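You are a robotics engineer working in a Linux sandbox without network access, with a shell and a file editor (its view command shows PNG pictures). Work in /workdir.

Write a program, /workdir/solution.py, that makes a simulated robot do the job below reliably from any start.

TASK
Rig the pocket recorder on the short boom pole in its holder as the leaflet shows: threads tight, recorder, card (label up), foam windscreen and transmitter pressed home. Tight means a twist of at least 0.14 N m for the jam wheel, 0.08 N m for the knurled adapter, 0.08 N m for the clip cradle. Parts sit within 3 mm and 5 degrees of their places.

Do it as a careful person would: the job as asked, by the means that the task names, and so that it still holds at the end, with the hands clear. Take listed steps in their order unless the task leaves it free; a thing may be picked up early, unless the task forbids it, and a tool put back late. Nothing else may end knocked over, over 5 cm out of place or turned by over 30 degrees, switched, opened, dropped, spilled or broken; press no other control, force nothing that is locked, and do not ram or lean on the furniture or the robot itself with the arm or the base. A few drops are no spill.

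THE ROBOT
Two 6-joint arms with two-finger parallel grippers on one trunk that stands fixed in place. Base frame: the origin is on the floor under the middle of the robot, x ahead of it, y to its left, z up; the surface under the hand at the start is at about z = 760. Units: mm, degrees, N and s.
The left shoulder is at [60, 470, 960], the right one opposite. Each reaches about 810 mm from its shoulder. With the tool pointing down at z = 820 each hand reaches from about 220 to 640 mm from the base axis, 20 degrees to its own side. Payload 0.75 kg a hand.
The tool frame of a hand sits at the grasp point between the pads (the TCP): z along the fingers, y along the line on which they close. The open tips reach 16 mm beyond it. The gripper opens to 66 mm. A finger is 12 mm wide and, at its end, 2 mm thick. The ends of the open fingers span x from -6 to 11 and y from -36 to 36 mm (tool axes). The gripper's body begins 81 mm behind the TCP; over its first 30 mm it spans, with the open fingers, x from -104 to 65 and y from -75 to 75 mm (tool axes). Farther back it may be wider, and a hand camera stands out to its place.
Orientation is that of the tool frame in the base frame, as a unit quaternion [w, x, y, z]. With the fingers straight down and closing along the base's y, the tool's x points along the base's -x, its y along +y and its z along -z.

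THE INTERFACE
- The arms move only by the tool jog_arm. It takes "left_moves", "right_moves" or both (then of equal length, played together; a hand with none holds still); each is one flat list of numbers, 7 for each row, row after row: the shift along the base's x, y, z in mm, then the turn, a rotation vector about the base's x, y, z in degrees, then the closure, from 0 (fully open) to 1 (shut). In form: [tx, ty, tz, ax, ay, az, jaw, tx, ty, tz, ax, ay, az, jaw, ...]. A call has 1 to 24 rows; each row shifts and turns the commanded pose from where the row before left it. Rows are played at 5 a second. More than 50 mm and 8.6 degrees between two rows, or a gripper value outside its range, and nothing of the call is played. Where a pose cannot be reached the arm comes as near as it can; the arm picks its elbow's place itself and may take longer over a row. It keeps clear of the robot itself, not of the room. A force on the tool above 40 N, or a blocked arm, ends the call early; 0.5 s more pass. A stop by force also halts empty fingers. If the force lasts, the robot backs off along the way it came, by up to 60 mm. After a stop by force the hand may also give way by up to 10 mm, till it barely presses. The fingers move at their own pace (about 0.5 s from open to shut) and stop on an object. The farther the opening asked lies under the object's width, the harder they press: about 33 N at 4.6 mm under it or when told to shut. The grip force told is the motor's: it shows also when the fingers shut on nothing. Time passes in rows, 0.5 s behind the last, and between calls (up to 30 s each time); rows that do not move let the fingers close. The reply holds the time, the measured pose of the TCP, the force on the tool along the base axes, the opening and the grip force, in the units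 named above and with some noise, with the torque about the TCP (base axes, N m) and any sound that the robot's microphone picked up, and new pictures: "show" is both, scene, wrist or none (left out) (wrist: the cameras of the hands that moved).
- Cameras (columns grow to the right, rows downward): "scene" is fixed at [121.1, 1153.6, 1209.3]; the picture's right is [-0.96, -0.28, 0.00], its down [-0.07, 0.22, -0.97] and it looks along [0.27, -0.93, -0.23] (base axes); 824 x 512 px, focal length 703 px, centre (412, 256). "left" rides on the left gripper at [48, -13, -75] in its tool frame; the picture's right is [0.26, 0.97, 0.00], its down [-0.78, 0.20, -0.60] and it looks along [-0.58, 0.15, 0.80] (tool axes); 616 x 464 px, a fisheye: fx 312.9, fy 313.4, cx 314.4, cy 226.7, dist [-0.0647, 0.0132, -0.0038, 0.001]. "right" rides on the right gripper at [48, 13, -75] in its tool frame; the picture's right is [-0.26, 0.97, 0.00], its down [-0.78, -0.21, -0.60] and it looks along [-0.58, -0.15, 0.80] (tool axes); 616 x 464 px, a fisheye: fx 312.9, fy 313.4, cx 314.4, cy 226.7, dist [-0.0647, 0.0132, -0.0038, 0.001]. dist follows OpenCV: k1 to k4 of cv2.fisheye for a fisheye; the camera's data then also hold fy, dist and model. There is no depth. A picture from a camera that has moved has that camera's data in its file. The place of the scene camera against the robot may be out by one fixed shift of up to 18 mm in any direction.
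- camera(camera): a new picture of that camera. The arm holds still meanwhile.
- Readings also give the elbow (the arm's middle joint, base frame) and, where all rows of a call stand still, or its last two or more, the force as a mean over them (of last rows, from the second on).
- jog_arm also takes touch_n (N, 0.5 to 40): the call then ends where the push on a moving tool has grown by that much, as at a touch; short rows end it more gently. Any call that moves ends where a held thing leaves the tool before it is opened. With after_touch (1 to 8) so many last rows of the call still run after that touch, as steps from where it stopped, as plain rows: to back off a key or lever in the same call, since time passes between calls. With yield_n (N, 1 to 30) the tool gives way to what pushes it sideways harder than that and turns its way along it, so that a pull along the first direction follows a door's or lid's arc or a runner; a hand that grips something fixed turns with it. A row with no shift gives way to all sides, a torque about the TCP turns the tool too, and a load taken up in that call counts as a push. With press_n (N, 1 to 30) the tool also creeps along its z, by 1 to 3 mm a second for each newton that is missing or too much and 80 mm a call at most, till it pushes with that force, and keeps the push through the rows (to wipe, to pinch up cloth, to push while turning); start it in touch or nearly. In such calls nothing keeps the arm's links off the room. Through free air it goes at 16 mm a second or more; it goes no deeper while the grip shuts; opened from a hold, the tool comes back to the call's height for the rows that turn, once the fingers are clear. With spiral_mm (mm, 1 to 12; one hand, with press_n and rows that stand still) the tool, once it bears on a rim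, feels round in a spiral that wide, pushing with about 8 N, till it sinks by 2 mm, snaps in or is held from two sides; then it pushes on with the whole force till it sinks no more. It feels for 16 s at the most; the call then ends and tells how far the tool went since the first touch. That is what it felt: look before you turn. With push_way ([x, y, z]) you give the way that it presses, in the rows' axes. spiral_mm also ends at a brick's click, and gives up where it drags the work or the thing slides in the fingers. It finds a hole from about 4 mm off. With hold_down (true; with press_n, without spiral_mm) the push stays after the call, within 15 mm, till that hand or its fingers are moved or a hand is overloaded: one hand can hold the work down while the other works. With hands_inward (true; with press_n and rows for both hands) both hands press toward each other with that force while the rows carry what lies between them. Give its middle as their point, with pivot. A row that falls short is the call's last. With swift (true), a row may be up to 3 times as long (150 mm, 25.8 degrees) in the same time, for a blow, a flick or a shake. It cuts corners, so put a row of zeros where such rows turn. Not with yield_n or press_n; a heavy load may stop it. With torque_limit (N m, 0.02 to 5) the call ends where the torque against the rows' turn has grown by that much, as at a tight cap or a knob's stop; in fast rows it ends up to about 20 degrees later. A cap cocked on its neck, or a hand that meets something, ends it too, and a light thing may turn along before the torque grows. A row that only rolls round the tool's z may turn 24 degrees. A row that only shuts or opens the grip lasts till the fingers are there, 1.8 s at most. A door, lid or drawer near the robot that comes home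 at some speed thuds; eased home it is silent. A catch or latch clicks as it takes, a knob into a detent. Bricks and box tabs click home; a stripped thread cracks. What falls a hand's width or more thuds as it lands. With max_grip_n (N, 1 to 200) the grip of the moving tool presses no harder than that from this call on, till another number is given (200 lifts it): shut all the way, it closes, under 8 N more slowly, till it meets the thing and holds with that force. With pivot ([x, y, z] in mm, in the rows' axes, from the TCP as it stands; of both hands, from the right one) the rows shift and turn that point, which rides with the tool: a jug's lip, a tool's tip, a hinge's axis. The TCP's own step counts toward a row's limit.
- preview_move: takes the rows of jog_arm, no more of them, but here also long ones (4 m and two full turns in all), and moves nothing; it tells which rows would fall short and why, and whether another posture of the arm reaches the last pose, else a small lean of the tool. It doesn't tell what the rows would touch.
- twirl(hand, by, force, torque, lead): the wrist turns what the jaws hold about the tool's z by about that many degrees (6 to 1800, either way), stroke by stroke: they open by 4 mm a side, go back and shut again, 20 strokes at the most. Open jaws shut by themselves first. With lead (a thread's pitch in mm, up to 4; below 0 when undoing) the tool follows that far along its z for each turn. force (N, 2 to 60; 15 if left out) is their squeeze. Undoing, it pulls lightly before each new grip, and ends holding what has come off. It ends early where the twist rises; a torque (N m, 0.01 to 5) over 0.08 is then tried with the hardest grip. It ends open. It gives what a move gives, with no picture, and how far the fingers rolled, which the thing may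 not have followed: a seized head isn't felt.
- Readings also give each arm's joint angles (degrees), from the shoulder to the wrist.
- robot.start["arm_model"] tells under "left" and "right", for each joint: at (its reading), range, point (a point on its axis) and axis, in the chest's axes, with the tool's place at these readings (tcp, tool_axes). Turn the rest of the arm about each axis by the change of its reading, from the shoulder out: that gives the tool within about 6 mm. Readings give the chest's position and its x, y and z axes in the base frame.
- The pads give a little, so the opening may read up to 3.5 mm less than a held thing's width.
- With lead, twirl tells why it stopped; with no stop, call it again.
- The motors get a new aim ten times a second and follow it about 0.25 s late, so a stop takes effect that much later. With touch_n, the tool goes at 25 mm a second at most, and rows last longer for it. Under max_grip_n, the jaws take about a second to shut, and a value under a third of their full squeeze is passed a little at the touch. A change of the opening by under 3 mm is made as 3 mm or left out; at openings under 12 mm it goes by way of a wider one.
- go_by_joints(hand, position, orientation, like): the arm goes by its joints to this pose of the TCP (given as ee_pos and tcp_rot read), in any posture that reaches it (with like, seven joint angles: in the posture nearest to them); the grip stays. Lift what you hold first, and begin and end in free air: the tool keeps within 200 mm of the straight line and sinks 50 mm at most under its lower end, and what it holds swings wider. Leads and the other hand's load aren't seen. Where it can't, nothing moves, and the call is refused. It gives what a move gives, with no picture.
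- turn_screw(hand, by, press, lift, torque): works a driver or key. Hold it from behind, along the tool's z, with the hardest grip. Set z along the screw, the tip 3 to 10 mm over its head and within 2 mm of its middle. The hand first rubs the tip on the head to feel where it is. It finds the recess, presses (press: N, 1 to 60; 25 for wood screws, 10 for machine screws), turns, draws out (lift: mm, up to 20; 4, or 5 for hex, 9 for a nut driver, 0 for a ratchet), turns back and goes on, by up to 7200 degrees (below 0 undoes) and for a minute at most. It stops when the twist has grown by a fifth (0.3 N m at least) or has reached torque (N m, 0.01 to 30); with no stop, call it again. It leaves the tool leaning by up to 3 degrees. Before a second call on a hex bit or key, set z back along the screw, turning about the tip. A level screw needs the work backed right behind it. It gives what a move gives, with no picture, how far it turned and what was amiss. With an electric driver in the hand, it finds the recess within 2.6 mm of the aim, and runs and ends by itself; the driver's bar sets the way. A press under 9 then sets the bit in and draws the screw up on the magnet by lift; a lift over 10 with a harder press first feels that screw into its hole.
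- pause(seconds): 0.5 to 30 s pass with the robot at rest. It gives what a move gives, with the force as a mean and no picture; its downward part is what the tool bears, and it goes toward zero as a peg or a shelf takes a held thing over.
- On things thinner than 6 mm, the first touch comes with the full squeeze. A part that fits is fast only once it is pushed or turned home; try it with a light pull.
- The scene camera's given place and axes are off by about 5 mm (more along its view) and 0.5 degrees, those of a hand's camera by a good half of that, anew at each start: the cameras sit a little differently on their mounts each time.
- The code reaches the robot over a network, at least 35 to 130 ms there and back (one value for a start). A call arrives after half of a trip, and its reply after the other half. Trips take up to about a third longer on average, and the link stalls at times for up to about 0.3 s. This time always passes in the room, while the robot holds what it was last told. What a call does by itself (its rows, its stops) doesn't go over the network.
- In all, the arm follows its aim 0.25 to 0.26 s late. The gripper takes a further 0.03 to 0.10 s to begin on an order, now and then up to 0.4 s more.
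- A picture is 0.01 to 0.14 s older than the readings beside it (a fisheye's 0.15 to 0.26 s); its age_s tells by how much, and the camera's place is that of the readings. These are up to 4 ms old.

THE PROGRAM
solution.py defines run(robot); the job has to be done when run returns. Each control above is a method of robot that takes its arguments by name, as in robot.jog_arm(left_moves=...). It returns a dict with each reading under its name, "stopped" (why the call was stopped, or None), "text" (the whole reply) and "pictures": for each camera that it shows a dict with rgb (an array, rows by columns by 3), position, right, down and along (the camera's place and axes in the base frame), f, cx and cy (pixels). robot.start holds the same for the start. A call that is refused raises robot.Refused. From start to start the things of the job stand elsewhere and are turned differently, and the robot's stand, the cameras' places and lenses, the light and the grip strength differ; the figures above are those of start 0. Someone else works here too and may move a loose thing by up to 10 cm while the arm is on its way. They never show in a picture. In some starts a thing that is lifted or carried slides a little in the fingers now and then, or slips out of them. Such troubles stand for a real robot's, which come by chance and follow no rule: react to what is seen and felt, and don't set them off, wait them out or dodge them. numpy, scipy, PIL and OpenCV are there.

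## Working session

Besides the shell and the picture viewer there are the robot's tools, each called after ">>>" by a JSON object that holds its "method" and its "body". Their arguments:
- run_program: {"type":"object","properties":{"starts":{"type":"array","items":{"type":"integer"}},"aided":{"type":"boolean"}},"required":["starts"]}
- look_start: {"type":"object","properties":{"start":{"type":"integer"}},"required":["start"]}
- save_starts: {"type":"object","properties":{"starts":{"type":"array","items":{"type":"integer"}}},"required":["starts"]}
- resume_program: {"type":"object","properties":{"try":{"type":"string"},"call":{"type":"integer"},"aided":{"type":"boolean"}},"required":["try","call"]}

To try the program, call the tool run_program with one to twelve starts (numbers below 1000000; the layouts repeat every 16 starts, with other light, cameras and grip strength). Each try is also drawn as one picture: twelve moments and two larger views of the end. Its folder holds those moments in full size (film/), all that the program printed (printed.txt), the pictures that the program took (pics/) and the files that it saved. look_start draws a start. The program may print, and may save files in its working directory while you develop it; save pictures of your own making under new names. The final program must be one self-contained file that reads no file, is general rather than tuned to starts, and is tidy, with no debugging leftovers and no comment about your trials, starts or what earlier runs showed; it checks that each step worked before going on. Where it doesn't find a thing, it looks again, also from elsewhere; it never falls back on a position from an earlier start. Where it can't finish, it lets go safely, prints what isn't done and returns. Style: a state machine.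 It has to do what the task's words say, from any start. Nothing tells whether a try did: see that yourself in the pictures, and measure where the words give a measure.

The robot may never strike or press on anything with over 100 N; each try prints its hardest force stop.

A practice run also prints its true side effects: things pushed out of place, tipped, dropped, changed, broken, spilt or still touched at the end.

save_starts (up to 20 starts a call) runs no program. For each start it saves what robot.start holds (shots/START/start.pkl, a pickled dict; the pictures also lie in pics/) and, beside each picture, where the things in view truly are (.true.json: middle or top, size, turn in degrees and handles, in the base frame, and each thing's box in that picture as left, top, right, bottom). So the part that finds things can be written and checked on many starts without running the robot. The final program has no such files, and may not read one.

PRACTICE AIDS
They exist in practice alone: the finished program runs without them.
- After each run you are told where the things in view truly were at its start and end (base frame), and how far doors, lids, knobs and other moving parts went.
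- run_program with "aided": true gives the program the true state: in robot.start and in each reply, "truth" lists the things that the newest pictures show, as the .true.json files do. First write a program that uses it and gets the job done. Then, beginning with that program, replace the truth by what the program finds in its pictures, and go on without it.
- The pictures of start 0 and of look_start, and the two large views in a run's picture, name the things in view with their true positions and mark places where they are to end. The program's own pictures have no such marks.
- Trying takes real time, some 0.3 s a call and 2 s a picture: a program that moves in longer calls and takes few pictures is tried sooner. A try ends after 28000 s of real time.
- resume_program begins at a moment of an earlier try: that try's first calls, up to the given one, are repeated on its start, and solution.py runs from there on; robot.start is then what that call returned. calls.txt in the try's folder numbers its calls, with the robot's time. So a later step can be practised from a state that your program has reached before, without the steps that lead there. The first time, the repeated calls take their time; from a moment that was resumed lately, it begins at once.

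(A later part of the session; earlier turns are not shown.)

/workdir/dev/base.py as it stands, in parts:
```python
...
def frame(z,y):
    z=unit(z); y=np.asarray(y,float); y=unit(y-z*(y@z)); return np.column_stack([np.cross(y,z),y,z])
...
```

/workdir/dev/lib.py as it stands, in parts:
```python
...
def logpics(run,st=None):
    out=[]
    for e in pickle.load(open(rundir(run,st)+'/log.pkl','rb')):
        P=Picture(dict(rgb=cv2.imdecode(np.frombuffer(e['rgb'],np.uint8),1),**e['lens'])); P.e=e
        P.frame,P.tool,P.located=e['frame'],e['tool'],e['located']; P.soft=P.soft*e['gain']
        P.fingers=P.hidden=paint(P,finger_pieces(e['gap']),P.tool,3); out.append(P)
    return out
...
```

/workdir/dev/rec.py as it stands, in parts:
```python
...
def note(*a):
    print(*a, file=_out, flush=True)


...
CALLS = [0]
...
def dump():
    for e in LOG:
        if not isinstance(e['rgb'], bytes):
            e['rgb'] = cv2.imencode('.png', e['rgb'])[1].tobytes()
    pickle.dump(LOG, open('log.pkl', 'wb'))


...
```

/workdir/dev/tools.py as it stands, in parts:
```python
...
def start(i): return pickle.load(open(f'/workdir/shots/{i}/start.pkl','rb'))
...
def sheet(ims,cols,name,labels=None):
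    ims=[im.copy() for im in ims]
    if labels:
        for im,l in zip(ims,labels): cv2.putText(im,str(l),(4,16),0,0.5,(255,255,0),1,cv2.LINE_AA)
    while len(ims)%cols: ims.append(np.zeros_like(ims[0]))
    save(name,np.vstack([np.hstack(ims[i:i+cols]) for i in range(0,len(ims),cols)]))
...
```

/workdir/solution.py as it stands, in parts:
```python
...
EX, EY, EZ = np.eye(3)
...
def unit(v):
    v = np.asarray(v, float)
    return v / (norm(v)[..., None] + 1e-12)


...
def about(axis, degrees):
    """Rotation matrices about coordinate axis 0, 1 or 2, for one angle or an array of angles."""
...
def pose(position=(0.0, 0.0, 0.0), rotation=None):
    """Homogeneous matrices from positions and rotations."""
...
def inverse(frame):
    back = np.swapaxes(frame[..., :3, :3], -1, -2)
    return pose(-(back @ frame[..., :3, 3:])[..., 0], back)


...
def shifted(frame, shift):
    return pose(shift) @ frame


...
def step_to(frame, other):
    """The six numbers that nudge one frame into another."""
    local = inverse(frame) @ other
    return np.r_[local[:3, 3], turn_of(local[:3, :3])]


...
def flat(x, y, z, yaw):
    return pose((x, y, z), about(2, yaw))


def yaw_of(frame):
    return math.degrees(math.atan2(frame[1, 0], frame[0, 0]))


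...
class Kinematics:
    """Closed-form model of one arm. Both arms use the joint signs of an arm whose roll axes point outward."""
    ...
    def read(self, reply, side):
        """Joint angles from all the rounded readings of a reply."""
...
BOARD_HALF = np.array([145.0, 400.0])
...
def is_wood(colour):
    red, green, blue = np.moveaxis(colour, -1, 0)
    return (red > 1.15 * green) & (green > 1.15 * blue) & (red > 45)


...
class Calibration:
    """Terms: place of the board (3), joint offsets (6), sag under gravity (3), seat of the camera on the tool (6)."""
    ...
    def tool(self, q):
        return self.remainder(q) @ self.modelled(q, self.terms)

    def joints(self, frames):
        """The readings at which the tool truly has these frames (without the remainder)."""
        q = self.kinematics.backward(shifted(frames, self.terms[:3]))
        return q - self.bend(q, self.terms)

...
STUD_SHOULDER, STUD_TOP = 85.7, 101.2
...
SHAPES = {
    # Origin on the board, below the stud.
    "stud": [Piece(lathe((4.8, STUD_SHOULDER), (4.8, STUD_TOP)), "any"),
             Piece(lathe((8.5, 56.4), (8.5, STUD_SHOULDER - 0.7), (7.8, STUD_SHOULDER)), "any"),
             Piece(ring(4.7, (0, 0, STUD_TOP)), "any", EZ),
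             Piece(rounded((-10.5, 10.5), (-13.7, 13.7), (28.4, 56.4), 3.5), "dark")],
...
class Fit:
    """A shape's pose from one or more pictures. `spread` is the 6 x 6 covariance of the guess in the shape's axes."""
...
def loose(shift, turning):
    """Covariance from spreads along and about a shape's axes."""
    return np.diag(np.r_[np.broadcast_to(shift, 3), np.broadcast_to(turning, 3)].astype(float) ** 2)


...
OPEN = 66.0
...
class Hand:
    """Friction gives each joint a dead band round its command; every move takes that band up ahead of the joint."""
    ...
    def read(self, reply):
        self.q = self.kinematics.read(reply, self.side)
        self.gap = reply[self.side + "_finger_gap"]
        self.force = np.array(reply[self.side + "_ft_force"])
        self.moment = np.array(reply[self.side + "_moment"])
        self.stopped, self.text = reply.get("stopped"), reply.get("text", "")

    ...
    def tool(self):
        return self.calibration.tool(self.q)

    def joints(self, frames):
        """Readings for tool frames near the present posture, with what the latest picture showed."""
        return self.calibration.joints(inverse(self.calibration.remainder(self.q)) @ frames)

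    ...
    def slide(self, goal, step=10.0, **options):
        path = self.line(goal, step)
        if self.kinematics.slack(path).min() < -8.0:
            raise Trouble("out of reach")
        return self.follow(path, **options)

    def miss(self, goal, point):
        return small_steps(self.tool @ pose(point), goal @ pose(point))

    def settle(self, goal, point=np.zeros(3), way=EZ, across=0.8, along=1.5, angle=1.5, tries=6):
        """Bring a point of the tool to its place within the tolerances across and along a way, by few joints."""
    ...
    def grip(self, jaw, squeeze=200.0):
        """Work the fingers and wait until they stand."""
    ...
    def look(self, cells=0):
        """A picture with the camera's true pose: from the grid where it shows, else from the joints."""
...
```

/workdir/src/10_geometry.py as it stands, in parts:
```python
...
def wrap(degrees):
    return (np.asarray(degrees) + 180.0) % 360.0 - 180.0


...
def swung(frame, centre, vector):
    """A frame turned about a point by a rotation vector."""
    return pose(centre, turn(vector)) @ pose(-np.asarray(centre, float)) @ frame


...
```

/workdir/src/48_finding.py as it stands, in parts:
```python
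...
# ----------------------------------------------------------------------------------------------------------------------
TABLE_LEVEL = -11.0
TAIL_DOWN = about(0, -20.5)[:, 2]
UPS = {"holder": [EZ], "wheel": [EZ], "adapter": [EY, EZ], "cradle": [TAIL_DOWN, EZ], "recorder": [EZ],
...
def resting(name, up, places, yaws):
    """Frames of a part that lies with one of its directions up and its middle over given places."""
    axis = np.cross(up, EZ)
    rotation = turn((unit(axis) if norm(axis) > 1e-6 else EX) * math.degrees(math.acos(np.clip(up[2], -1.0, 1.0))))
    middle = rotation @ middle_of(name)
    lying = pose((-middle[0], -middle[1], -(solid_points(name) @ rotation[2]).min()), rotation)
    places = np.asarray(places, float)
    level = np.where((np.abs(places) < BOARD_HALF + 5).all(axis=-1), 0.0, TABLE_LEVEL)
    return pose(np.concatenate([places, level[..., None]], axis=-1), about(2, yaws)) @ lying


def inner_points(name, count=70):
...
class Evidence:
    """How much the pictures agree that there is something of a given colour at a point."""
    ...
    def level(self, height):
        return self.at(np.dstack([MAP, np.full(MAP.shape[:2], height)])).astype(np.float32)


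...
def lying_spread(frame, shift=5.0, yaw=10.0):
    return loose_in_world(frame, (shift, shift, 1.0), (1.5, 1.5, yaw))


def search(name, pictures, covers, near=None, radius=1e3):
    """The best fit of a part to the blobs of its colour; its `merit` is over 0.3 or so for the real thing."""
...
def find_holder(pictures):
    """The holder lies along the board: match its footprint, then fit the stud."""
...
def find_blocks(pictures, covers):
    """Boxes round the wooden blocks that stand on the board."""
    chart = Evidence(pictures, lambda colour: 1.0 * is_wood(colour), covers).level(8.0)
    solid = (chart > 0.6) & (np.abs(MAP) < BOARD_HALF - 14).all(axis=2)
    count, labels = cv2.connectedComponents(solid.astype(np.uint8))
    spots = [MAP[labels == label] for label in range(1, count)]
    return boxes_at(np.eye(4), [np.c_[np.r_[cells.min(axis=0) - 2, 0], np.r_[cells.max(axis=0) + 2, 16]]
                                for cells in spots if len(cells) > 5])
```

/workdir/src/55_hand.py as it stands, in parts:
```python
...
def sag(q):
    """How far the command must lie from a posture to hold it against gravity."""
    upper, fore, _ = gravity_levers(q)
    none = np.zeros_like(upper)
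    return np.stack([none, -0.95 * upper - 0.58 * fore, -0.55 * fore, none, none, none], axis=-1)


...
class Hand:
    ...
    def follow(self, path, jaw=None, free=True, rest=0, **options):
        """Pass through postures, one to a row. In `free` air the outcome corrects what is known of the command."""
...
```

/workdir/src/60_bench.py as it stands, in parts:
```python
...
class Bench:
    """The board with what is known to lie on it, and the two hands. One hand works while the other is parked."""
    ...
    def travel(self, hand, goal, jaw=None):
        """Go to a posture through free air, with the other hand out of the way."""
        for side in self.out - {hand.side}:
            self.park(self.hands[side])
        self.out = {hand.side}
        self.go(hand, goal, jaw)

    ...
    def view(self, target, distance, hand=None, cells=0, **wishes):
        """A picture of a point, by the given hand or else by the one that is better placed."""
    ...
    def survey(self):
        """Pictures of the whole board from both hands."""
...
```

```bash
cd /workdir; python - <<'E'
s=open('/workdir/src/48_finding.py').read()
s=s.replace("chart = Evidence(pictures, lambda colour: 1.0 * is_wood(colour), covers).level(8.0)",
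"chart = Evidence(pictures, lambda c: 1.0 * (c[..., 0] > c[..., 1]) * (c[..., 1] > 1.12 * c[..., 2]), covers).level(8.0)")
s=s.replace("    level = np.where((np.abs(places) < BOARD_HALF + 5).all(axis=-1), 0.0, TABLE_LEVEL)\n",
"    level = np.where((np.abs(places) < BOARD_HALF + 5).all(axis=-1), 0.0, TABLE_LEVEL)\n    if name == \"card\" and up[2] > 0.9:\n        level = level + CARD_STAND\n")
s=s.replace("TABLE_LEVEL = -11.0\n","TABLE_LEVEL, CARD_STAND = -11.0, 2.2\n")
open('/workdir/src/48_finding.py','w').write(s)
s=open('/workdir/src/60_bench.py').read()
s+='''
    def covers(self, *without):
        return [(SHAPES[name], frame) for name, frame in self.parts.items() if name not in without]

    def take_stock(self):
        """Find the holder, the parts and the wooden blocks."""
        self.pictures = self.survey()
        self.parts["holder"] = find_holder(self.pictures).frame
        self.parts["stud"] = flat(*self.parts["holder"][:2, 3], 0.0, 0.0)
        for name in ("wheel", "transmitter", "cradle", "recorder", "foam", "adapter", "card"):
            fit = search(name, self.pictures, self.covers())
            if fit and fit.merit > 0.3:
                self.parts[name] = fit.frame
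        self.fixtures = find_blocks(self.pictures, self.covers())
'''
open('/workdir/src/60_bench.py','w').write(s)
E
cat >> dev/rec.py <<'E'


def state_of(B):
    return dict(board=B.board, parts=B.parts, fixtures=B.fixtures, out=B.out, extra=getattr(B, 'extra', {}),
                hands={s: {k: v for k, v in h.__dict__.items() if k not in ('robot', 'reply', 'calibration', 'kinematics')}
                       | dict(cal={k: v for k, v in h.calibration.__dict__.items() if k != 'kinematics'}, kin=h.kinematics.__dict__)
                       for s, h in B.hands.items()})


def checkpoint(B, tag=''):
    pickle.dump(state_of(B), open('state_%d.pkl' % CALLS[0], 'wb'))
    note('CHECKPOINT', CALLS[0], tag)


def restore(robot, text):
    import base64, zlib
    s = pickle.loads(zlib.decompress(base64.b64decode(text)))
    B = Bench.__new__(Bench)
    B.board, B.parts, B.fixtures, B.out, B.extra = s['board'], s['parts'], s['fixtures'], s['out'], s['extra']
    B.random, B.hands, B.pictures = np.random.default_rng(1), {}, []
    for side, d in s['hands'].items():
        h = B.hands[side] = Hand.__new__(Hand)
        h.kinematics = Kinematics.__new__(Kinematics)
        h.kinematics.__dict__.update(d.pop('kin'))
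        h.calibration = Calibration.__new__(Calibration)
        h.calibration.__dict__.update(d.pop('cal'), kinematics=h.kinematics)
        h.__dict__.update(d, robot=robot)
    CALLS[0] = RESUMED_AT
    return B


def true_of(robot, B, name):
    for t in robot.camera(camera='scene').get('truth', []):
        if name in t['name']:
            return np.array(t['centre']) - TRUE_BOARD(robot), t['yaw'], t['tilt']


def TRUE_BOARD(robot, keep=[]):
    if not keep:
        for t in robot.start['truth'] + robot.camera(camera='scene')['truth']:
            if t['name'] == 'work board':
                keep.append(np.array([t['centre'][0], t['centre'][1], 771.0]))
    return keep[0]
E
cat > dev/build.py <<'E'
import glob,sys,base64,zlib
parts=[open(f).read() for f in sorted(glob.glob('/workdir/src/*.py'))]
for f in sys.argv[1:]:
    if ':' in f:
        run,call=f.split(':'); d=glob.glob(f'/workdir/runs/{run}*')[0]
        parts.append('RESUMED_AT=%s\nSTATE=%r'%(call,base64.b64encode(zlib.compress(open(f'{d}/state_{call}.pkl','rb').read())).decode()))
    else: parts.append(open(f).read())
open('/workdir/solution.py','w').write('\n\n\n'.join(p.strip('\n') for p in parts)+'\n')
E
cat > dev/x.py <<'E'
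def grasp_at(point, closing, approach, depth):
    closing, approach = unit(closing), unit(approach)
    R = np.stack([np.cross(closing, approach), closing, approach], axis=-1)
    return pose(np.asarray(point, float) - R @ (3.5, 0, depth), R)


def pick(B, hand, name, goal_of, width, squeeze=200.0, back=55.0):
    B.travel(hand, hand.calibration.joints(goal_of(B.parts[name]) @ pose((0, 0, -back))), OPEN)
    p = hand.look()
    f = Fit([p], SHAPES[name], B.parts[name], lying_spread(B.parts[name], 3, 5), covers=B.covers(name))
    note('pick', name, step_to(B.parts[name], f.frame), round(f.quality, 2))
    B.parts[name] = f.frame
    goal = goal_of(f.frame)
    hand.slide(goal @ pose((0, 0, -14)), jaw=min(OPEN, width + 16))
    note('pre', hand.miss(goal @ pose((0, 0, -14)), (3.5, 0, 10)))
    hand.slide(goal, step=5)
    note('at', hand.miss(goal, (3.5, 0, 10)), hand.force)
    ok = hand.settle(goal, np.array([3.5, 0, 10]), across=1.5, along=1.0)
    note('settled', ok, hand.miss(goal, (3.5, 0, 10)), hand.force)
    hand.grip(0.0, squeeze)
    note('gripped', hand.gap, hand.miss(goal, (3.5, 0, 10)), hand.force, hand.reply[hand.side + '_finger_force'])
    hand.load, hand.seat = name, inverse(hand.tool) @ B.parts.pop(name)
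    hand.slide(shifted(hand.tool, (0, 0, 45)))
    return inhand(hand, hand.look())


def inhand(hand, p):
    f = Fit([p], SHAPES[hand.load], p.tool @ hand.seat, loose(2, 3))
    note('inhand', step_to(hand.seat, inverse(p.tool) @ f.frame), round(f.quality, 2), round(f.seen, 2), np.sqrt(np.diag(f.spread)), 'gap', hand.gap)
    hand.seat = inverse(p.tool) @ f.frame
    return f


def show(hand, tag):
    note(tag, 'call', CALLS[0], 'part', (hand.tool @ hand.seat)[:3, 3], 'yaw %.1f' % yaw_of(hand.tool), 'F', hand.force, 'M', np.array2string(hand.moment, precision=2), 'gap', hand.gap)
E
cat > dev/e6.py <<'E'
def experiment(robot):
    B=Bench(robot); B.take_stock(); h=B.hands['right']
    note({k:v[:3,3] for k,v in B.parts.items()})
    s=B.parts['stud'][:3,3]
    ps=[]
    for k in range(2): ps.append(B.view(s+(0,0,90),140,h,elevation=35,unlike=[p.frame[:3,3] for p in ps],without=('stud',)))
    f=Fit(ps,SHAPES['stud'],B.parts['stud'],loose((2,2,1),(.2,.2,.5))); note('stud',f.frame[:3,3],f.quality); B.parts['stud']=flat(*f.frame[:3,3],0)
    checkpoint(B,'stock')
    pick(B,h,'wheel',lambda F: grasp_at(F[:3,3]+(0,0,5),about(2,30)@EY,-EZ,12),48)
    top=B.parts['stud'][:3,3]+(0,0,STUD_TOP)
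    R=h.tool[:3,:3]
    def over(z):
        part=h.tool@h.seat
        return shifted(h.tool,top+(0,0,z)-part[:3,3])
    B.travel(h,h.calibration.joints(over(12)))
    inhand(h,h.look())
    ok=h.settle(over(4),h.seat[:3,3],across=.6); show(h,f'over {ok}')
    inhand(h,h.look()); show(h,'looked')
    checkpoint(B,'over stud')
E
cd dev; python build.py rec.py x.py e6.py
```

```text
(no output)
```

>>> {"method": "run_program", "body": {"starts": [10], "aided": true}}

```text
start 10: the program ran to its end; ended at 104 s after 62 calls; force stops 0; side effects: bm wheel is still touched; picture: runs/008_start10/film.png
truly, at the start (base frame, mm): jam wheel middle [312.0, -226.0, 776.0], turned -165.0 degrees; knurled adapter middle [267.0, -158.0, 780.0], turned 52.0 degrees; clip cradle middle [338.0, 187.0, 791.0], turned 3.0 degrees; pocket recorder middle [373.0, -333.0, 786.0], turned -9.0 degrees; recorder card middle [288.0, -430.0, 789.0], turned -90.0 degrees; foam windscreen middle [438.0, -450.0, 792.0], turned -90.0 degrees; plug-in transmitter middle [275.0, -310.0, 779.0], turned -90.0 degrees; short boom pole middle [438.0, 8.0, 821.0], turned -180.0 degrees; work board middle [363.0, -150.0, 773.0], turned -90.0 degrees; fur windscreen middle [565.0, -225.0, 812.0], turned 11.0 degrees; leaflet middle [625.0, 139.0, 893.0], turned -89.0 degrees; level rocker middle [639.0, -258.0, 837.0], turned to -0.0 degrees (shut 0.0, open 8.0)
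truly, at the end (base frame, mm): jam wheel middle [437.0, -150.0, 880.0], turned -165.0 degrees; knurled adapter middle [269.0, -157.0, 780.0], turned 44.0 degrees; clip cradle middle [338.0, 187.0, 791.0], turned 3.0 degrees; pocket recorder middle [373.0, -333.0, 786.0], turned -9.0 degrees; recorder card middle [288.0, -430.0, 789.0], turned -90.0 degrees; foam windscreen middle [438.0, -450.0, 792.0], turned -90.0 degrees; plug-in transmitter middle [275.0, -310.0, 779.0], turned -90.0 degrees; work board middle [363.0, -150.0, 773.0], turned -90.0 degrees; fur windscreen middle [565.0, -225.0, 812.0], turned 11.0 degrees; short boom pole middle [438.0, 8.0, 821.0], turned -180.0 degrees; level rocker middle [639.0, -258.0, 837.0], turned to -0.0 degrees (shut 0.0, open 8.0); audio recorder middle [654.0, -258.0, 801.0], turned 11.0 degrees; lock wheel middle [671.0, -206.0, 800.0], turned to 0.0 degrees (shut 0.0, open 180.0); card flap middle [666.0, -269.0, 836.0], turned to 0.9 degrees (shut 0.0, open 140.0); record key middle [661.0, -281.0, 821.0], slid to -0.0 (shut 0.0, open 1.0); play key middle [661.0, -281.0, 801.0], slid to -0.0 (shut 0.0, open 1.0)
truly, parts that move: level rocker turns from 0 (shut) to 8 (open) degrees: -0 at the start, -0 to -0 on the way, -0 at the end; rail clamp slides from -35 (shut) to 135 (open) mm: -0 at the start, -0 to -0 on the way, -0 at the end; clapper stick turns from 0 (shut) to 45 (open) degrees: 0 at the start, 0 to 0 on the way, 0 at the end; big lock collar turns from 0 (shut) to 120 (open) degrees: 0 at the start, 0 to 0 on the way, 0 at the end; small lock collar turns from 0 (shut) to 120 (open) degrees: 0 at the start, 0 to 0 on the way, 0 at the end; cable tie strap turns from 0 (shut) to 80 (open) degrees: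 -0 at the start, -0 to -0 on the way, -0 at the end; lock wheel turns from 0 (shut) to 180 (open) degrees: 0 at the start, 0 to 0 on the way, 0 at the end; record key slides from 0 (shut) to 1 (open) mm: -0 at the start, -0 to -0 on the way, -0 at the end
```

```bash
cd /workdir/dev; tail -n +13 ../runs/008*/notes.txt; tail -3 ../runs/008*/calls.txt | cut -c1-200;  python - <<'E'
from lib import *
S=logpics(8)
sheet([P.rgb for P in S[-4:]],2,'/tmp/a.png',range(len(S)-4,len(S)))
E
```

```text
{'holder': array([75.5,  0.6,  1. ]), 'stud': array([75.5,  0.6,  0. ]), 'wheel': array([-51.3, -76.1,   0.3]), 'transmitter': array([ -61.7, -160.6,    8.4]), 'cradle': array([-25.9, 347.8,   2.1]), 'foam': array([  97.1, -301.6,   20.5]), 'adapter': array([-104.5,    0.4,    9.1]), 'card': array([ -76.1, -280.2,    2.9])}
look 12 call 41 right True [ 0.1  1.   1.2  0.2 -0.3 -0.1]
look 13 call 44 right True [ 0.2  0.9  0.4 -0.  -0.   0. ]
stud [75.3  0.3 -0.4] 0.6703628231208151
CHECKPOINT 44 stock
look 14 call 47 right True [-0.9 -0.9 -0.8  0.  -0.1  0. ]
pick wheel [-0.1  0.   0.3 -0.4 -0.4 -1.2] 0.92
pre [1.8 0.6 0.6 0.1 0.  0.4]
at [-0.3  0.   0.7 -0.1  0.   0.1] [-3.1 -1.4  1.9]
settled True [-0.3  0.   0.7 -0.1  0.   0.1] [-3.1 -1.4  1.9]
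gripped 46.5 [-0.4  0.3  0.9 -0.1 -0.2 -0.1] [-2.5 -2.   1.2] 28.7
look 15 call 54 right True [ 0.1 -0.1  0.5 -0.1 -0.  -0. ]
inhand [ 0.7 -0.3 -0.1  0.2 -1.  -1.3] 0.82 0.8 [0.1 0.1 0.2 0.5 0.5 1.4] gap 46.5
look 16 call 57 right True [ 0.4  0.6  0.  -0.   0.  -0.1]
inhand [-0.1 -0.   0.2 -0.1 -0.9 -1.2] 0.78 0.81 [0.1 0.1 0.2 0.5 0.5 1.5] gap 46.5
over True call 60 part [ 74.9   0.3 104.5] yaw -149.9 F [-0.8 -2.7 -1.8] M [ 0.04  0.   -0.05] gap 46.5
look 17 call 62 right True [ 0.2 -0.1  0.3 -0.2  0.2 -0. ]
inhand [-0.   0.1  0.1  0.4  0.4  0.8] 0.78 0.82 [0.1 0.1 0.2 0.5 0.5 1.5] gap 46.5
looked call 62 part [ 74.7  -0.  104.7] yaw -149.9 F [-2.5 -2.  -2. ] M [ 0.04 -0.02 -0.03] gap 46.5
CHECKPOINT 62 over stud
60 102.7 s jog_arm
61 103.7 s jog_arm
62 103.8 s camera
```

View /tmp/a.png

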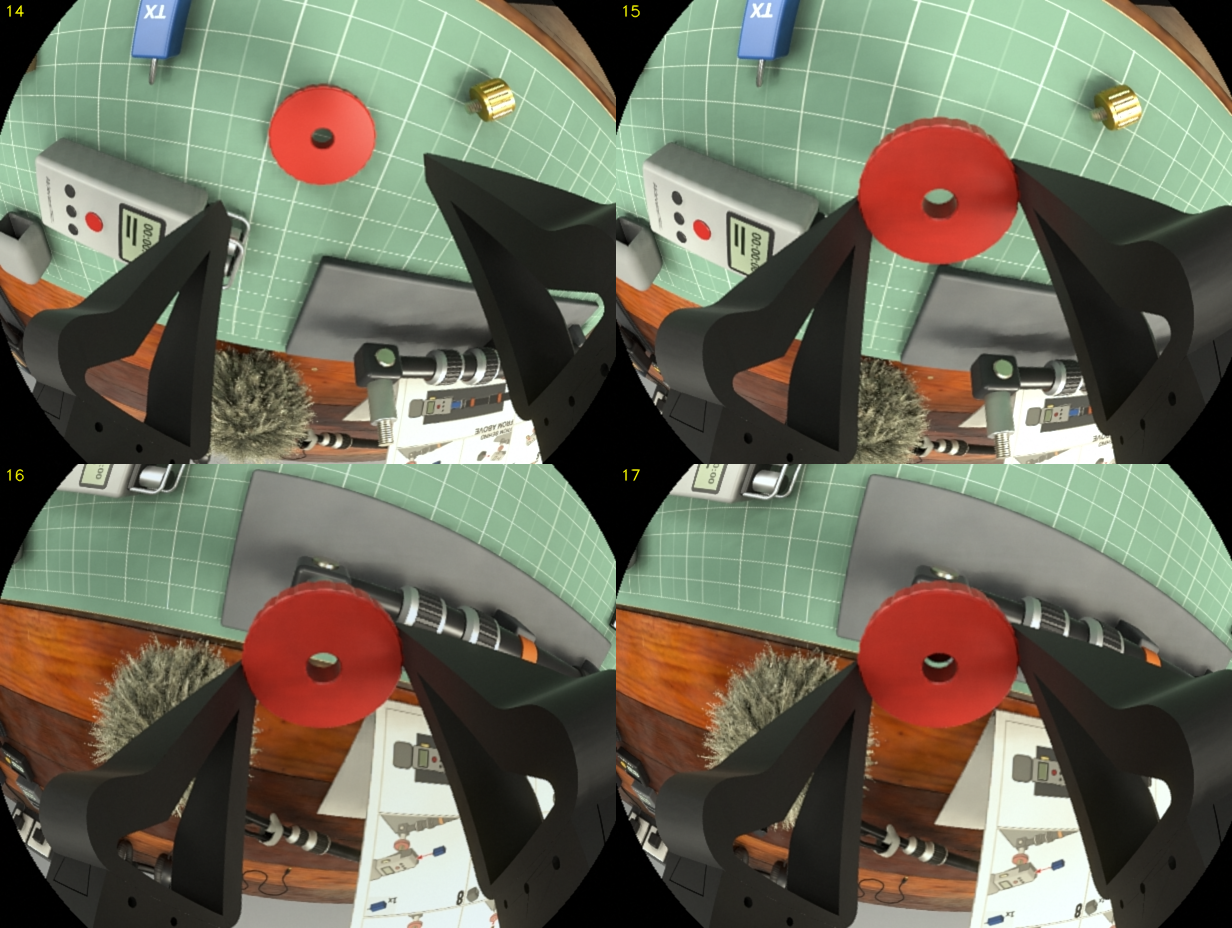

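```bash
cd /workdir/dev; cat > e7.py <<'E'
def tr(robot,B,name):
    r=robot.camera(camera='right')
    for t in r['truth']:
        if name in t['name']: note('   TRUE',t['centre'],t['yaw'],t['tilt'])
def experiment(robot):
    B=restore(robot,STATE); h=B.hands['right']
    top=B.parts['stud'][:3,3]+(0,0,STUD_TOP)
    base=shifted(h.tool,top-(h.tool@h.seat)[:3,3])
    for z in (2,0.5,-1,-2.5,-4,-5.5):
        h.follow([h.joints(shifted(base,(0,0,z)))],free=False,rest=2); show(h,f'z{z}')
    tr(robot,B,'wheel')
    for k in range(1,7):
        h.follow([h.joints(swung(shifted(base,(0,0,-5.5)),top,(0,0,-a))) for a in (20*k-13,20*k-6,20*k)],free=False,rest=2); show(h,f'turn{20*k}')
    tr(robot,B,'wheel')
    h.look()
    h.grip(58); show(h,'open'); tr(robot,B,'wheel')
    h.load=None
    h.slide(shifted(base,(0,0,0)))
    checkpoint(B)
    for i in range(3):
        r=robot.twirl(hand='right',by=720,force=20,lead=2); h.read(r); show(h,'twirl'); tr(robot,B,'wheel')
E
python build.py rec.py x.py 008:62 e7.py
```

```text
(no output)
```

>>> {"method": "resume_program", "body": {"try": "008_start10", "call": 62, "aided": true}}

```text
start 10: the program ran to its end; ended at 112 s after 7 calls; force stops 0; side effects: bm wheel is still touched; picture: runs/009_start10/film.png
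truly, at the start (base frame, mm): jam wheel middle [312.0, -226.0, 776.0], turned -165.0 degrees; knurled adapter middle [267.0, -158.0, 780.0], turned 52.0 degrees; clip cradle middle [338.0, 187.0, 791.0], turned 3.0 degrees; pocket recorder middle [373.0, -333.0, 786.0], turned -9.0 degrees; recorder card middle [288.0, -430.0, 789.0], turned -90.0 degrees; foam windscreen middle [438.0, -450.0, 792.0], turned -90.0 degrees; plug-in transmitter middle [275.0, -310.0, 779.0], turned -90.0 degrees; short boom pole middle [438.0, 8.0, 821.0], turned -180.0 degrees; work board middle [363.0, -150.0, 773.0], turned -90.0 degrees; fur windscreen middle [565.0, -225.0, 812.0], turned 11.0 degrees; leaflet middle [625.0, 139.0, 893.0], turned -89.0 degrees; level rocker middle [639.0, -258.0, 837.0], turned to -0.0 degrees (shut 0.0, open 8.0)
truly, at the end (base frame, mm): jam wheel middle [439.0, -150.0, 872.0], turned -165.0 degrees; knurled adapter middle [269.0, -157.0, 780.0], turned 44.0 degrees; clip cradle middle [338.0, 187.0, 791.0], turned 3.0 degrees; pocket recorder middle [373.0, -333.0, 786.0], turned -9.0 degrees; recorder card middle [288.0, -430.0, 789.0], turned -90.0 degrees; foam windscreen middle [438.0, -450.0, 792.0], turned -90.0 degrees; plug-in transmitter middle [275.0, -310.0, 779.0], turned -90.0 degrees; work board middle [363.0, -150.0, 773.0], turned -90.0 degrees; fur windscreen middle [565.0, -225.0, 812.0], turned 11.0 degrees; short boom pole middle [438.0, 8.0, 821.0], turned 180.0 degrees; level rocker middle [639.0, -258.0, 837.0], turned to -0.0 degrees (shut 0.0, open 8.0); audio recorder middle [654.0, -258.0, 801.0], turned 11.0 degrees; lock wheel middle [671.0, -206.0, 800.0], turned to 0.0 degrees (shut 0.0, open 180.0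); card flap middle [666.0, -269.0, 836.0], turned to 0.9 degrees (shut 0.0, open 140.0); record key middle [661.0, -281.0, 821.0], slid to -0.0 (shut 0.0, open 1.0); play key middle [661.0, -281.0, 801.0], slid to -0.0 (shut 0.0, open 1.0)
truly, parts that move: level rocker turns from 0 (shut) to 8 (open) degrees: -0 at the start, -0 to -0 on the way, -0 at the end; rail clamp slides from -35 (shut) to 135 (open) mm: -0 at the start, -0 to -0 on the way, -0 at the end; clapper stick turns from 0 (shut) to 45 (open) degrees: 0 at the start, 0 to 0 on the way, 0 at the end; big lock collar turns from 0 (shut) to 120 (open) degrees: 0 at the start, 0 to 0 on the way, 0 at the end; small lock collar turns from 0 (shut) to 120 (open) degrees: 0 at the start, 0 to 0 on the way, 0 at the end; cable tie strap turns from 0 (shut) to 80 (open) degrees: -0 at the start, -0 to -0 on the way, -0 at the end; lock wheel turns from 0 (shut) to 180 (open) degrees: 0 at the start, 0 to 0 on the way, 0 at the end; record key slides from 0 (shut) to 1 (open) mm: -0 at the start, -0 to -0 on the way, -0 at the end
Traceback (most recent call last):
  File "solution.py", line 1422, in run
    experiment(Counted(robot))
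    ~~~~~~~~~~^^^^^^^^^^^^^^^^
  File "solution.py", line 1523, in experiment
    tr(robot,B,'wheel')
    ~~^^^^^^^^^^^^^^^^^
  File "solution.py", line 1516, in tr
    if name in t['name']: note('   TRUE',t['centre'],t['yaw'],t['tilt'])
                                                     ~^^^^^^^
KeyError: 'yaw'
```

```bash
cd /workdir/dev; cat ../runs/009*/notes.txt
```

```text
z2 call 63 part [ 75.2   0.5 104.1] yaw -149.9 F [-4.5 -5.  -0.2] M [-0.04  0.03  0.04] gap 46.5
z0.5 call 64 part [ 75.8   1.3 103.9] yaw -149.9 F [-3.4 -2.6  0.5] M [-0.04  0.04  0.  ] gap 46.5
z-1 call 65 part [ 75.6   1.1 102.2] yaw -149.9 F [ 0.1 -0.1  0.8] M [-0.01 -0.05 -0.06] gap 46.5
z-2.5 call 66 part [74.6  0.2 99.5] yaw -149.9 F [-1.3 -1.1  0.5] M [ 0.02 -0.06 -0.02] gap 46.5
z-4 call 67 part [74.8  0.5 98.2] yaw -149.9 F [-5.6 -4.7  0.5] M [-0.01  0.06 -0.04] gap 46.5
z-5.5 call 68 part [75.8  0.9 97. ] yaw -149.9 F [1.1 1.2 2.1] M [0.   0.09 0.02] gap 46.5
   TRUE [439.0, -150.0, 872.0] -165.0 1
Traceback (most recent call last):
  File "solution.py", line 1422, in run
    experiment(Counted(robot))
    ~~~~~~~~~~^^^^^^^^^^^^^^^^
  File "solution.py", line 1523, in experiment
    tr(robot,B,'wheel')
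    ~~^^^^^^^^^^^^^^^^^
  File "solution.py", line 1516, in tr
    if name in t['name']: note('   TRUE',t['centre'],t['yaw'],t['tilt'])
                                                     ~^^^^^^^
KeyError: 'yaw'
```

```bash
cd /workdir/dev; cat >> x.py <<'E'


def tr(robot, name, cam='right'):
    r = robot.camera(camera=cam)
    for t in r['truth']:
        if t['name'] in [NAMES.get(n, n) for n in name.split()]:
            note('   TRUE', t['name'], t['centre'], t['yaw'], t['tilt'])


NAMES = {'wheel': 'jam wheel', 'adapter': 'knurled adapter', 'cradle': 'clip cradle', 'recorder': 'pocket recorder', 'card': 'recorder card',
         'foam': 'foam windscreen', 'transmitter': 'plug-in transmitter', 'pole': 'short boom pole'}
E
cat > e7.py <<'E'
def experiment(robot):
    B=restore(robot,STATE); h=B.hands['right']
    top=B.parts['stud'][:3,3]+(0,0,STUD_TOP)
    base=shifted(h.tool,top-(h.tool@h.seat)[:3,3])
    for z in np.arange(0,-24,-2):
        h.follow([h.joints(shifted(base,(0,0,z)))],free=False,rest=2); show(h,f'z{z}')
        if h.force[2]>6: break
    tr(robot,'wheel')
    for k in range(1,7):
        h.follow([h.joints(swung(shifted(base,(0,0,z)),top,(0,0,-a))) for a in (20*k-13,20*k-6,20*k)],free=False,rest=2); show(h,f'turn{20*k}')
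    tr(robot,'wheel')
    h.look()
    h.grip(58); show(h,'open'); tr(robot,'wheel')
    h.load=None
    h.slide(shifted(base,(0,0,z+4)))
    checkpoint(B)
    for i in range(4):
        r=robot.twirl(hand='right',by=360,force=20,lead=2); h.read(r); show(h,'twirl'); tr(robot,'wheel')
E
python build.py rec.py x.py 008:62 e7.py
```

```text
(no output)
```

>>> {"method": "resume_program", "body": {"try": "008_start10", "call": 62, "aided": true}}

```text
start 10: the program ran to its end; ended at 388 s after 29 calls; force stops 0; side effects: none; picture: runs/010_start10/film.png
truly, at the start (base frame, mm): jam wheel middle [312.0, -226.0, 776.0], turned -165.0 degrees; knurled adapter middle [267.0, -158.0, 780.0], turned 52.0 degrees; clip cradle middle [338.0, 187.0, 791.0], turned 3.0 degrees; pocket recorder middle [373.0, -333.0, 786.0], turned -9.0 degrees; recorder card middle [288.0, -430.0, 789.0], turned -90.0 degrees; foam windscreen middle [438.0, -450.0, 792.0], turned -90.0 degrees; plug-in transmitter middle [275.0, -310.0, 779.0], turned -90.0 degrees; short boom pole middle [438.0, 8.0, 821.0], turned -180.0 degrees; work board middle [363.0, -150.0, 773.0], turned -90.0 degrees; fur windscreen middle [565.0, -225.0, 812.0], turned 11.0 degrees; leaflet middle [625.0, 139.0, 893.0], turned -89.0 degrees; level rocker middle [639.0, -258.0, 837.0], turned to -0.0 degrees (shut 0.0, open 8.0)
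truly, at the end (base frame, mm): jam wheel middle [439.0, -150.0, 864.0], turned 147.0 degrees; knurled adapter middle [269.0, -157.0, 780.0], turned 44.0 degrees; clip cradle middle [338.0, 187.0, 791.0], turned 3.0 degrees; pocket recorder middle [374.0, -333.0, 786.0], turned -9.0 degrees; recorder card middle [288.0, -430.0, 789.0], turned -90.0 degrees; foam windscreen middle [438.0, -450.0, 792.0], turned -90.0 degrees; plug-in transmitter middle [275.0, -310.0, 779.0], turned -90.0 degrees; work board middle [363.0, -150.0, 773.0], turned -90.0 degrees; fur windscreen middle [565.0, -225.0, 812.0], turned 11.0 degrees; short boom pole middle [438.0, 8.0, 821.0], turned -180.0 degrees; level rocker middle [639.0, -258.0, 837.0], turned to -0.0 degrees (shut 0.0, open 8.0); audio recorder middle [654.0, -258.0, 801.0], turned 11.0 degrees; lock wheel middle [671.0, -206.0, 800.0], turned to 0.0 degrees (shut 0.0, open 180.0); card flap middle [666.0, -269.0, 836.0], turned to 0.9 degrees (shut 0.0, open 140.0); record key middle [661.0, -281.0, 821.0], slid to -0.0 (shut 0.0, open 1.0); play key middle [661.0, -281.0, 801.0], slid to -0.0 (shut 0.0, open 1.0)
truly, parts that move: level rocker turns from 0 (shut) to 8 (open) degrees: -0 at the start, -0 to -0 on the way, -0 at the end; lock wheel turns from 0 (shut) to 180 (open) degrees: 0 at the start, 0 to 0 on the way, 0 at the end; card flap turns from 0 (shut) to 140 (open) degrees: 0.9 at the start, 0.9 to 0.9 on the way, 0.9 at the end; record key slides from 0 (shut) to 1 (open) mm: -0 at the start, -0 to -0 on the way, -0 at the end; play key slides from 0 (shut) to 1 (open) mm: -0 at the start, -0 to -0 on the way, -0 at the end
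```

```bash
cd /workdir/dev; cat ../runs/010*/notes.txt
```

```text
z0 call 63 part [ 74.4   0.1 100.9] yaw -149.9 F [-2.2 -1.8  1. ] M [ 0.03 -0.11 -0.01] gap 46.5
z-2 call 64 part [ 74.4  -0.  101. ] yaw -149.9 F [-1.2 -2.  -0.7] M [ 0.    0.02 -0.02] gap 46.5
z-4 call 65 part [75.7  0.7 99.3] yaw -149.9 F [0.  0.  1.7] M [ 0.02  0.09 -0.01] gap 46.5
z-6 call 66 part [75.3  0.9 97.3] yaw -149.9 F [0.2 0.3 2.9] M [-0.07  0.05 -0.04] gap 46.5
z-8 call 67 part [75.4  1.  95.3] yaw -149.9 F [-0.9 -0.2  1.9] M [-0.08  0.03 -0.05] gap 46.5
z-10 call 68 part [75.3  0.5 92.1] yaw -149.7 F [-1.7 -2.1  1.8] M [0.41 0.24 0.08] gap 46.5
z-12 call 69 part [75.4  0.5 92. ] yaw -149.7 F [1.7 2.1 8.2] M [0.04 0.32 0.05] gap 46.5
   TRUE jam wheel [438.0, -150.0, 867.0] -165.0 0
turn20 call 71 part [75.4  0.4 92.1] yaw -169.6 F [-1.3 -0.9  5.7] M [-0.1  -0.11  0.1 ] gap 46.5
turn40 call 72 part [75.   0.4 92. ] yaw 170.5 F [6.8 6.6 1.4] M [-0.59  0.18  0.08] gap 46.5
turn60 call 73 part [74.9  0.6 91.8] yaw 150.0 F [4.4 4.  0.8] M [-0.12  0.11  0.07] gap 46.5
turn80 call 74 part [74.9  0.4 91.7] yaw 130.4 F [7.4 6.4 0.7] M [-0.4   0.33  0.07] gap 46.5
turn100 call 75 part [75.2  0.4 91.6] yaw 110.2 F [ 3.3  3.8 -0.1] M [ 0.17 -0.18  0.07] gap 46.5
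turn120 call 76 part [75.1  0.7 91.6] yaw 90.7 F [4.6 4.1 0.8] M [-0.13 -0.3   0.11] gap 46.5
   TRUE jam wheel [438.0, -150.0, 867.0] 76.0 0
look 0 call 79 right True [ 0.2 -0.8  0.6  0.1 -0.3  0. ]
open call 80 part [76.1  0.8 92.1] yaw 89.8 F [ 5.6  5.1 -0.8] M [-0.06  0.07 -0.06] gap 58.4
   TRUE jam wheel [438.0, -150.0, 867.0] 76.0 0
CHECKPOINT 83 
   call 84 twirl None ['fingers rolled: 143.0', 'strokes: 5']
twirl call 84 part [76.   3.2 74.3] yaw 73.2 F [1.4 1.9 0.6] M [0.02 0.03 0.05] gap 65.8
   TRUE jam wheel [438.0, -150.0, 866.0] -64.0 0
   call 86 twirl None ['fingers rolled: 182.0', 'strokes: 4']
twirl call 86 part [79.5  0.6 64.4] yaw 43.4 F [3.  2.5 1.5] M [-0.03  0.04  0.08] gap 66.1
   TRUE jam wheel [438.0, -150.0, 865.0] 113.0 0
   call 88 twirl None ['fingers rolled: 162.0', 'strokes: 4']
twirl call 88 part [76.4  3.3 56.6] yaw 50.3 F [3.4 2.4 0.2] M [-0.01  0.07  0.05] gap 66.1
   TRUE jam wheel [438.0, -150.0, 865.0] -49.0 0
   call 90 twirl None ['fingers rolled: 163.0', 'strokes: 4']
twirl call 90 part [75.7  4.5 49.6] yaw 71.5 F [-0.2  1.2  0.3] M [0.03 0.07 0.07] gap 66.1
   TRUE jam wheel [439.0, -150.0, 864.0] 147.0 0
```

```bash
cd /workdir/dev; cat > e8.py <<'E'
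def experiment(robot):
    B=restore(robot,STATE); h=B.hands['right']
    top=B.parts['stud'][:3,3]+(0,0,STUD_TOP)
    z=91.6
    def G(z,a): return grasp_at((top[0],top[1],z+4.6),about(2,a)@EY,-EZ,9)
    h.seat=inverse(G(z,0))@pose((top[0],top[1],z))
    def arc(z0,z1,a0,a1,step=7.5):
        n=int(abs(a1-a0)/step)+1
        return h.joints(np.array([G(z0+(z1-z0)*k/n,a0+(a1-a0)*k/n) for k in range(1,n+1)]))
    a=yaw_of(h.tool)-180
    def sh(tag):
        d=h.aim-h.q-sag(h.q)
        note(tag,'c',CALLS[0],'z %.1f'%(h.tool@h.seat)[2,3],'yaw %.1f'%yaw_of(h.tool),'Mz %.2f'%h.moment[2],'defl %.2f'%d[5],'gap',h.gap)
    stuck=False
    for k in range(9):
        h.follow(arc(z,z,a,100),jaw=58); a=100
        h.settle(G(z,a),np.array([3.5,0,9]),across=1,along=1)
        checkpoint(B)
        h.grip(0)
        for j in range(6):
            h.follow(arc(z,z-1.59/12,a,a-30),free=False,torque_limit=0.15); z-=1.59/12; a-=30
            if h.stopped or j==5: sh(f'stroke{k}.{j}')
            if h.stopped: stuck=True; break
        tr(robot,'wheel')
        if stuck: break
        h.grip(58)
    a=yaw_of(h.tool)-180; a=wrap(a)
    for j in range(14):
        h.follow(arc(z,z,a,a-4),free=False,rest=2); a-=4; sh(f'tight{j}')
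        if j%2: tr(robot,'wheel pole')
E
python build.py rec.py x.py 010:83 e8.py
```

```text
(no output)
```

>>> {"method": "resume_program", "body": {"try": "010_start10", "call": 83, "aided": true}}

```text
start 10: the program ran to its end; ended at 204 s after 45 calls; force stops 0; side effects: bm wheel is still touched; picture: runs/011_start10/film.png
truly, at the start (base frame, mm): jam wheel middle [312.0, -226.0, 776.0], turned -165.0 degrees; knurled adapter middle [267.0, -158.0, 780.0], turned 52.0 degrees; clip cradle middle [338.0, 187.0, 791.0], turned 3.0 degrees; pocket recorder middle [373.0, -333.0, 786.0], turned -9.0 degrees; recorder card middle [288.0, -430.0, 789.0], turned -90.0 degrees; foam windscreen middle [438.0, -450.0, 792.0], turned -90.0 degrees; plug-in transmitter middle [275.0, -310.0, 779.0], turned -90.0 degrees; short boom pole middle [438.0, 8.0, 821.0], turned -180.0 degrees; work board middle [363.0, -150.0, 773.0], turned -90.0 degrees; fur windscreen middle [565.0, -225.0, 812.0], turned 11.0 degrees; leaflet middle [625.0, 139.0, 893.0], turned -89.0 degrees; level rocker middle [639.0, -258.0, 837.0], turned to -0.0 degrees (shut 0.0, open 8.0)
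truly, at the end (base frame, mm): jam wheel middle [438.0, -150.0, 865.0], turned 139.0 degrees; knurled adapter middle [269.0, -157.0, 780.0], turned 44.0 degrees; clip cradle middle [337.0, 187.0, 791.0], turned 3.0 degrees; pocket recorder middle [373.0, -333.0, 786.0], turned -9.0 degrees; recorder card middle [288.0, -430.0, 789.0], turned -90.0 degrees; foam windscreen middle [438.0, -450.0, 792.0], turned -90.0 degrees; plug-in transmitter middle [275.0, -310.0, 779.0], turned -90.0 degrees; work board middle [363.0, -150.0, 773.0], turned -90.0 degrees; fur windscreen middle [565.0, -225.0, 812.0], turned 11.0 degrees; short boom pole middle [438.0, 7.0, 821.0], turned 180.0 degrees; level rocker middle [639.0, -258.0, 837.0], turned to -0.0 degrees (shut 0.0, open 8.0); audio recorder middle [654.0, -258.0, 801.0], turned 11.0 degrees; lock wheel middle [671.0, -206.0, 800.0], turned to 0.0 degrees (shut 0.0, open 180.0); card flap middle [666.0, -269.0, 836.0], turned to 0.9 degrees (shut 0.0, open 140.0); record key middle [661.0, -281.0, 821.0], slid to -0.0 (shut 0.0, open 1.0); play key middle [661.0, -281.0, 801.0], slid to -0.0 (shut 0.0, open 1.0)
truly, parts that move: level rocker turns from 0 (shut) to 8 (open) degrees: -0 at the start, -0 to -0 on the way, -0 at the end; lock wheel turns from 0 (shut) to 180 (open) degrees: 0 at the start, 0 to 0 on the way, 0 at the end; card flap turns from 0 (shut) to 140 (open) degrees: 0.9 at the start, 0.9 to 0.9 on the way, 0.9 at the end; record key slides from 0 (shut) to 1 (open) mm: -0 at the start, -0 to -0 on the way, -0 at the end; play key slides from 0 (shut) to 1 (open) mm: -0 at the start, -0 to -0 on the way, -0 at the end
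```

```bash
cd /workdir/dev; cat ../runs/011*/notes.txt | cut -c1-250
```

```text
CHECKPOINT 89 
stroke0.5 c 97 z 90.5 yaw 100.3 Mz 0.15 defl 0.49 gap 46.2
   TRUE jam wheel [438.0, -150.0, 866.0] -158.0 0
CHECKPOINT 103 
   call 106 jog_arm stopped in row 4 (right hand): the torque grew by the amount asked; the commanded pose is now the measured one ['stopped in row 4 (right hand): the torque grew by the amount asked; the commanded pose is now the measured one']
stroke1.0 c 106 z 91.3 yaw -87.2 Mz -0.09 defl 0.00 gap 46.2
   TRUE jam wheel [438.0, -150.0, 866.0] -165.0 0
tight0 c 108 z 91.5 yaw -90.8 Mz 0.07 defl 0.68 gap 46.2
tight1 c 109 z 91.4 yaw -94.9 Mz 0.07 defl 0.43 gap 46.2
   TRUE jam wheel [438.0, -150.0, 866.0] -173.0 0
   TRUE short boom pole [438.0, 8.0, 821.0] -180.0 0
tight2 c 111 z 91.4 yaw -98.8 Mz 0.13 defl 0.61 gap 46.2
tight3 c 112 z 91.2 yaw -103.1 Mz 0.08 defl 0.31 gap 46.2
   TRUE jam wheel [438.0, -150.0, 866.0] 179.0 0
   TRUE short boom pole [438.0, 8.0, 821.0] -180.0 0
tight4 c 114 z 91.2 yaw -107.1 Mz 0.09 defl 0.08 gap 46.2
tight5 c 115 z 91.3 yaw -111.0 Mz 0.12 defl 0.14 gap 46.2
   TRUE jam wheel [438.0, -150.0, 866.0] 171.0 0
   TRUE short boom pole [438.0, 8.0, 821.0] 180.0 0
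tight6 c 117 z 91.2 yaw -114.8 Mz 0.14 defl 0.31 gap 46.2
tight7 c 118 z 91.2 yaw -119.1 Mz 0.11 defl 0.06 gap 46.2
   TRUE jam wheel [438.0, -150.0, 865.0] 163.0 0
   TRUE short boom pole [438.0, 8.0, 821.0] 180.0 0
tight8 c 120 z 91.2 yaw -123.1 Mz 0.13 defl -0.03 gap 46.2
tight9 c 121 z 91.5 yaw -127.1 Mz 0.14 defl 0.01 gap 46.2
   TRUE jam wheel [438.0, -150.0, 865.0] 155.0 0
   TRUE short boom pole [438.0, 7.0, 821.0] 180.0 0
tight10 c 123 z 91.4 yaw -130.8 Mz 0.11 defl 0.14 gap 46.2
tight11 c 124 z 91.5 yaw -135.0 Mz 0.10 defl -0.02 gap 46.2
   TRUE jam wheel [438.0, -150.0, 865.0] 147.0 0
   TRUE short boom pole [438.0, 7.0, 821.0] 180.0 0
tight12 c 126 z 91.3 yaw -139.2 Mz 0.08 defl -0.33 gap 46.2
tight13 c 127 z 91.3 yaw -143.1 Mz 0.10 defl -0.26 gap 46.2
   TRUE jam wheel [438.0, -150.0, 865.0] 139.0 0
   TRUE short boom pole [438.0, 7.0, 821.0] 180.0 0
```

```bash
cd /workdir/dev; cat > e8.py <<'E'
def experiment(robot):
    B=restore(robot,STATE); h=B.hands['right']
    top=B.parts['stud'][:3,3]+(0,0,STUD_TOP)
    z=90.8
    def G(z,a): return grasp_at((top[0],top[1],z+4.6),about(2,a)@EY,-EZ,9)
    h.seat=inverse(G(z,0))@pose((top[0],top[1],z))
    def arc(z0,z1,a0,a1,step=7.5):
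        n=int(abs(a1-a0)/step)+1
        return h.joints(np.array([G(z0+(z1-z0)*k/n,a0+(a1-a0)*k/n) for k in range(1,n+1)]))
    a=100
    def sh(tag):
        d=h.aim-h.q-sag(h.q)
        note(tag,'c',CALLS[0],'z %.1f'%(h.tool@h.seat)[2,3],'yaw %.1f'%yaw_of(h.tool),'Mz %.2f'%h.moment[2],'defl %.2f'%d[5],'gap',h.gap,h.reply['right_finger_force'])
    stuck=False
    for k in range(9):
        if k: h.follow(arc(z,z,a,100),jaw=58); a=100
        h.settle(G(z,a),np.array([3.5,0,9]),across=1,along=1)
        checkpoint(B)
        h.grip(0,8)
        ms=[]
        for j in range(12):
            h.follow(arc(z,z-1.59/24,a,a-15),free=False); z-=1.59/24; a-=15
            ms.append(h.moment[2])
            if len(ms)>1 and min(ms[-2:])>0.24: stuck=True; break
        sh(f'stroke{k}.{j}'); note(np.array2string(np.array(ms),precision=2))
        tr(robot,'wheel')
        if stuck: break
        h.grip(58)
    for sq in (8,14,20,200):
        h.grip(0,sq)
        for j in range(4):
            h.follow(arc(z,z,a,a-3),free=False,rest=2); a-=3; sh(f'tight{sq}')
        tr(robot,'wheel pole')
E
python build.py rec.py x.py 011:103 e8.py
```

```text
(no output)
```

>>> {"method": "resume_program", "body": {"try": "011_start10", "call": 103, "aided": true}}

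```text
start 10: the program ran to its end; ended at 406 s after 156 calls; force stops 0; side effects: bm wheel is still touched; picture: runs/012_start10/film.png
truly, at the start (base frame, mm): jam wheel middle [312.0, -226.0, 776.0], turned -165.0 degrees; knurled adapter middle [267.0, -158.0, 780.0], turned 52.0 degrees; clip cradle middle [338.0, 187.0, 791.0], turned 3.0 degrees; pocket recorder middle [373.0, -333.0, 786.0], turned -9.0 degrees; recorder card middle [288.0, -430.0, 789.0], turned -90.0 degrees; foam windscreen middle [438.0, -450.0, 792.0], turned -90.0 degrees; plug-in transmitter middle [275.0, -310.0, 779.0], turned -90.0 degrees; short boom pole middle [438.0, 8.0, 821.0], turned -180.0 degrees; work board middle [363.0, -150.0, 773.0], turned -90.0 degrees; fur windscreen middle [565.0, -225.0, 812.0], turned 11.0 degrees; leaflet middle [625.0, 139.0, 893.0], turned -89.0 degrees; level rocker middle [639.0, -258.0, 837.0], turned to -0.0 degrees (shut 0.0, open 8.0)
truly, at the end (base frame, mm): jam wheel middle [437.0, -150.0, 861.0], turned -165.0 degrees; knurled adapter middle [269.0, -157.0, 780.0], turned 44.0 degrees; clip cradle middle [337.0, 187.0, 791.0], turned 3.0 degrees; pocket recorder middle [373.0, -333.0, 786.0], turned -9.0 degrees; recorder card middle [288.0, -430.0, 789.0], turned -90.0 degrees; foam windscreen middle [438.0, -450.0, 792.0], turned -90.0 degrees; plug-in transmitter middle [275.0, -310.0, 779.0], turned -90.0 degrees; work board middle [363.0, -150.0, 773.0], turned -90.0 degrees; fur windscreen middle [565.0, -225.0, 812.0], turned 11.0 degrees; short boom pole middle [437.0, 7.0, 821.0], turned 180.0 degrees; level rocker middle [639.0, -258.0, 837.0], turned to -0.0 degrees (shut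 0.0, open 8.0); audio recorder middle [654.0, -258.0, 801.0], turned 11.0 degrees; lock wheel middle [671.0, -206.0, 800.0], turned to 0.0 degrees (shut 0.0, open 180.0); card flap middle [666.0, -269.0, 836.0], turned to 0.9 degrees (shut 0.0, open 140.0); record key middle [661.0, -281.0, 821.0], slid to -0.0 (shut 0.0, open 1.0); play key middle [661.0, -281.0, 801.0], slid to -0.0 (shut 0.0, open 1.0)
truly, parts that move: level rocker turns from 0 (shut) to 8 (open) degrees: -0 at the start, -0 to -0 on the way, -0 at the end; lock wheel turns from 0 (shut) to 180 (open) degrees: 0 at the start, 0 to 0 on the way, 0 at the end; card flap turns from 0 (shut) to 140 (open) degrees: 0.9 at the start, 0.9 to 0.9 on the way, 0.9 at the end; record key slides from 0 (shut) to 1 (open) mm: -0 at the start, -0 to -0 on the way, -0 at the end; play key slides from 0 (shut) to 1 (open) mm: -0 at the start, -0 to -0 on the way, -0 at the end
```

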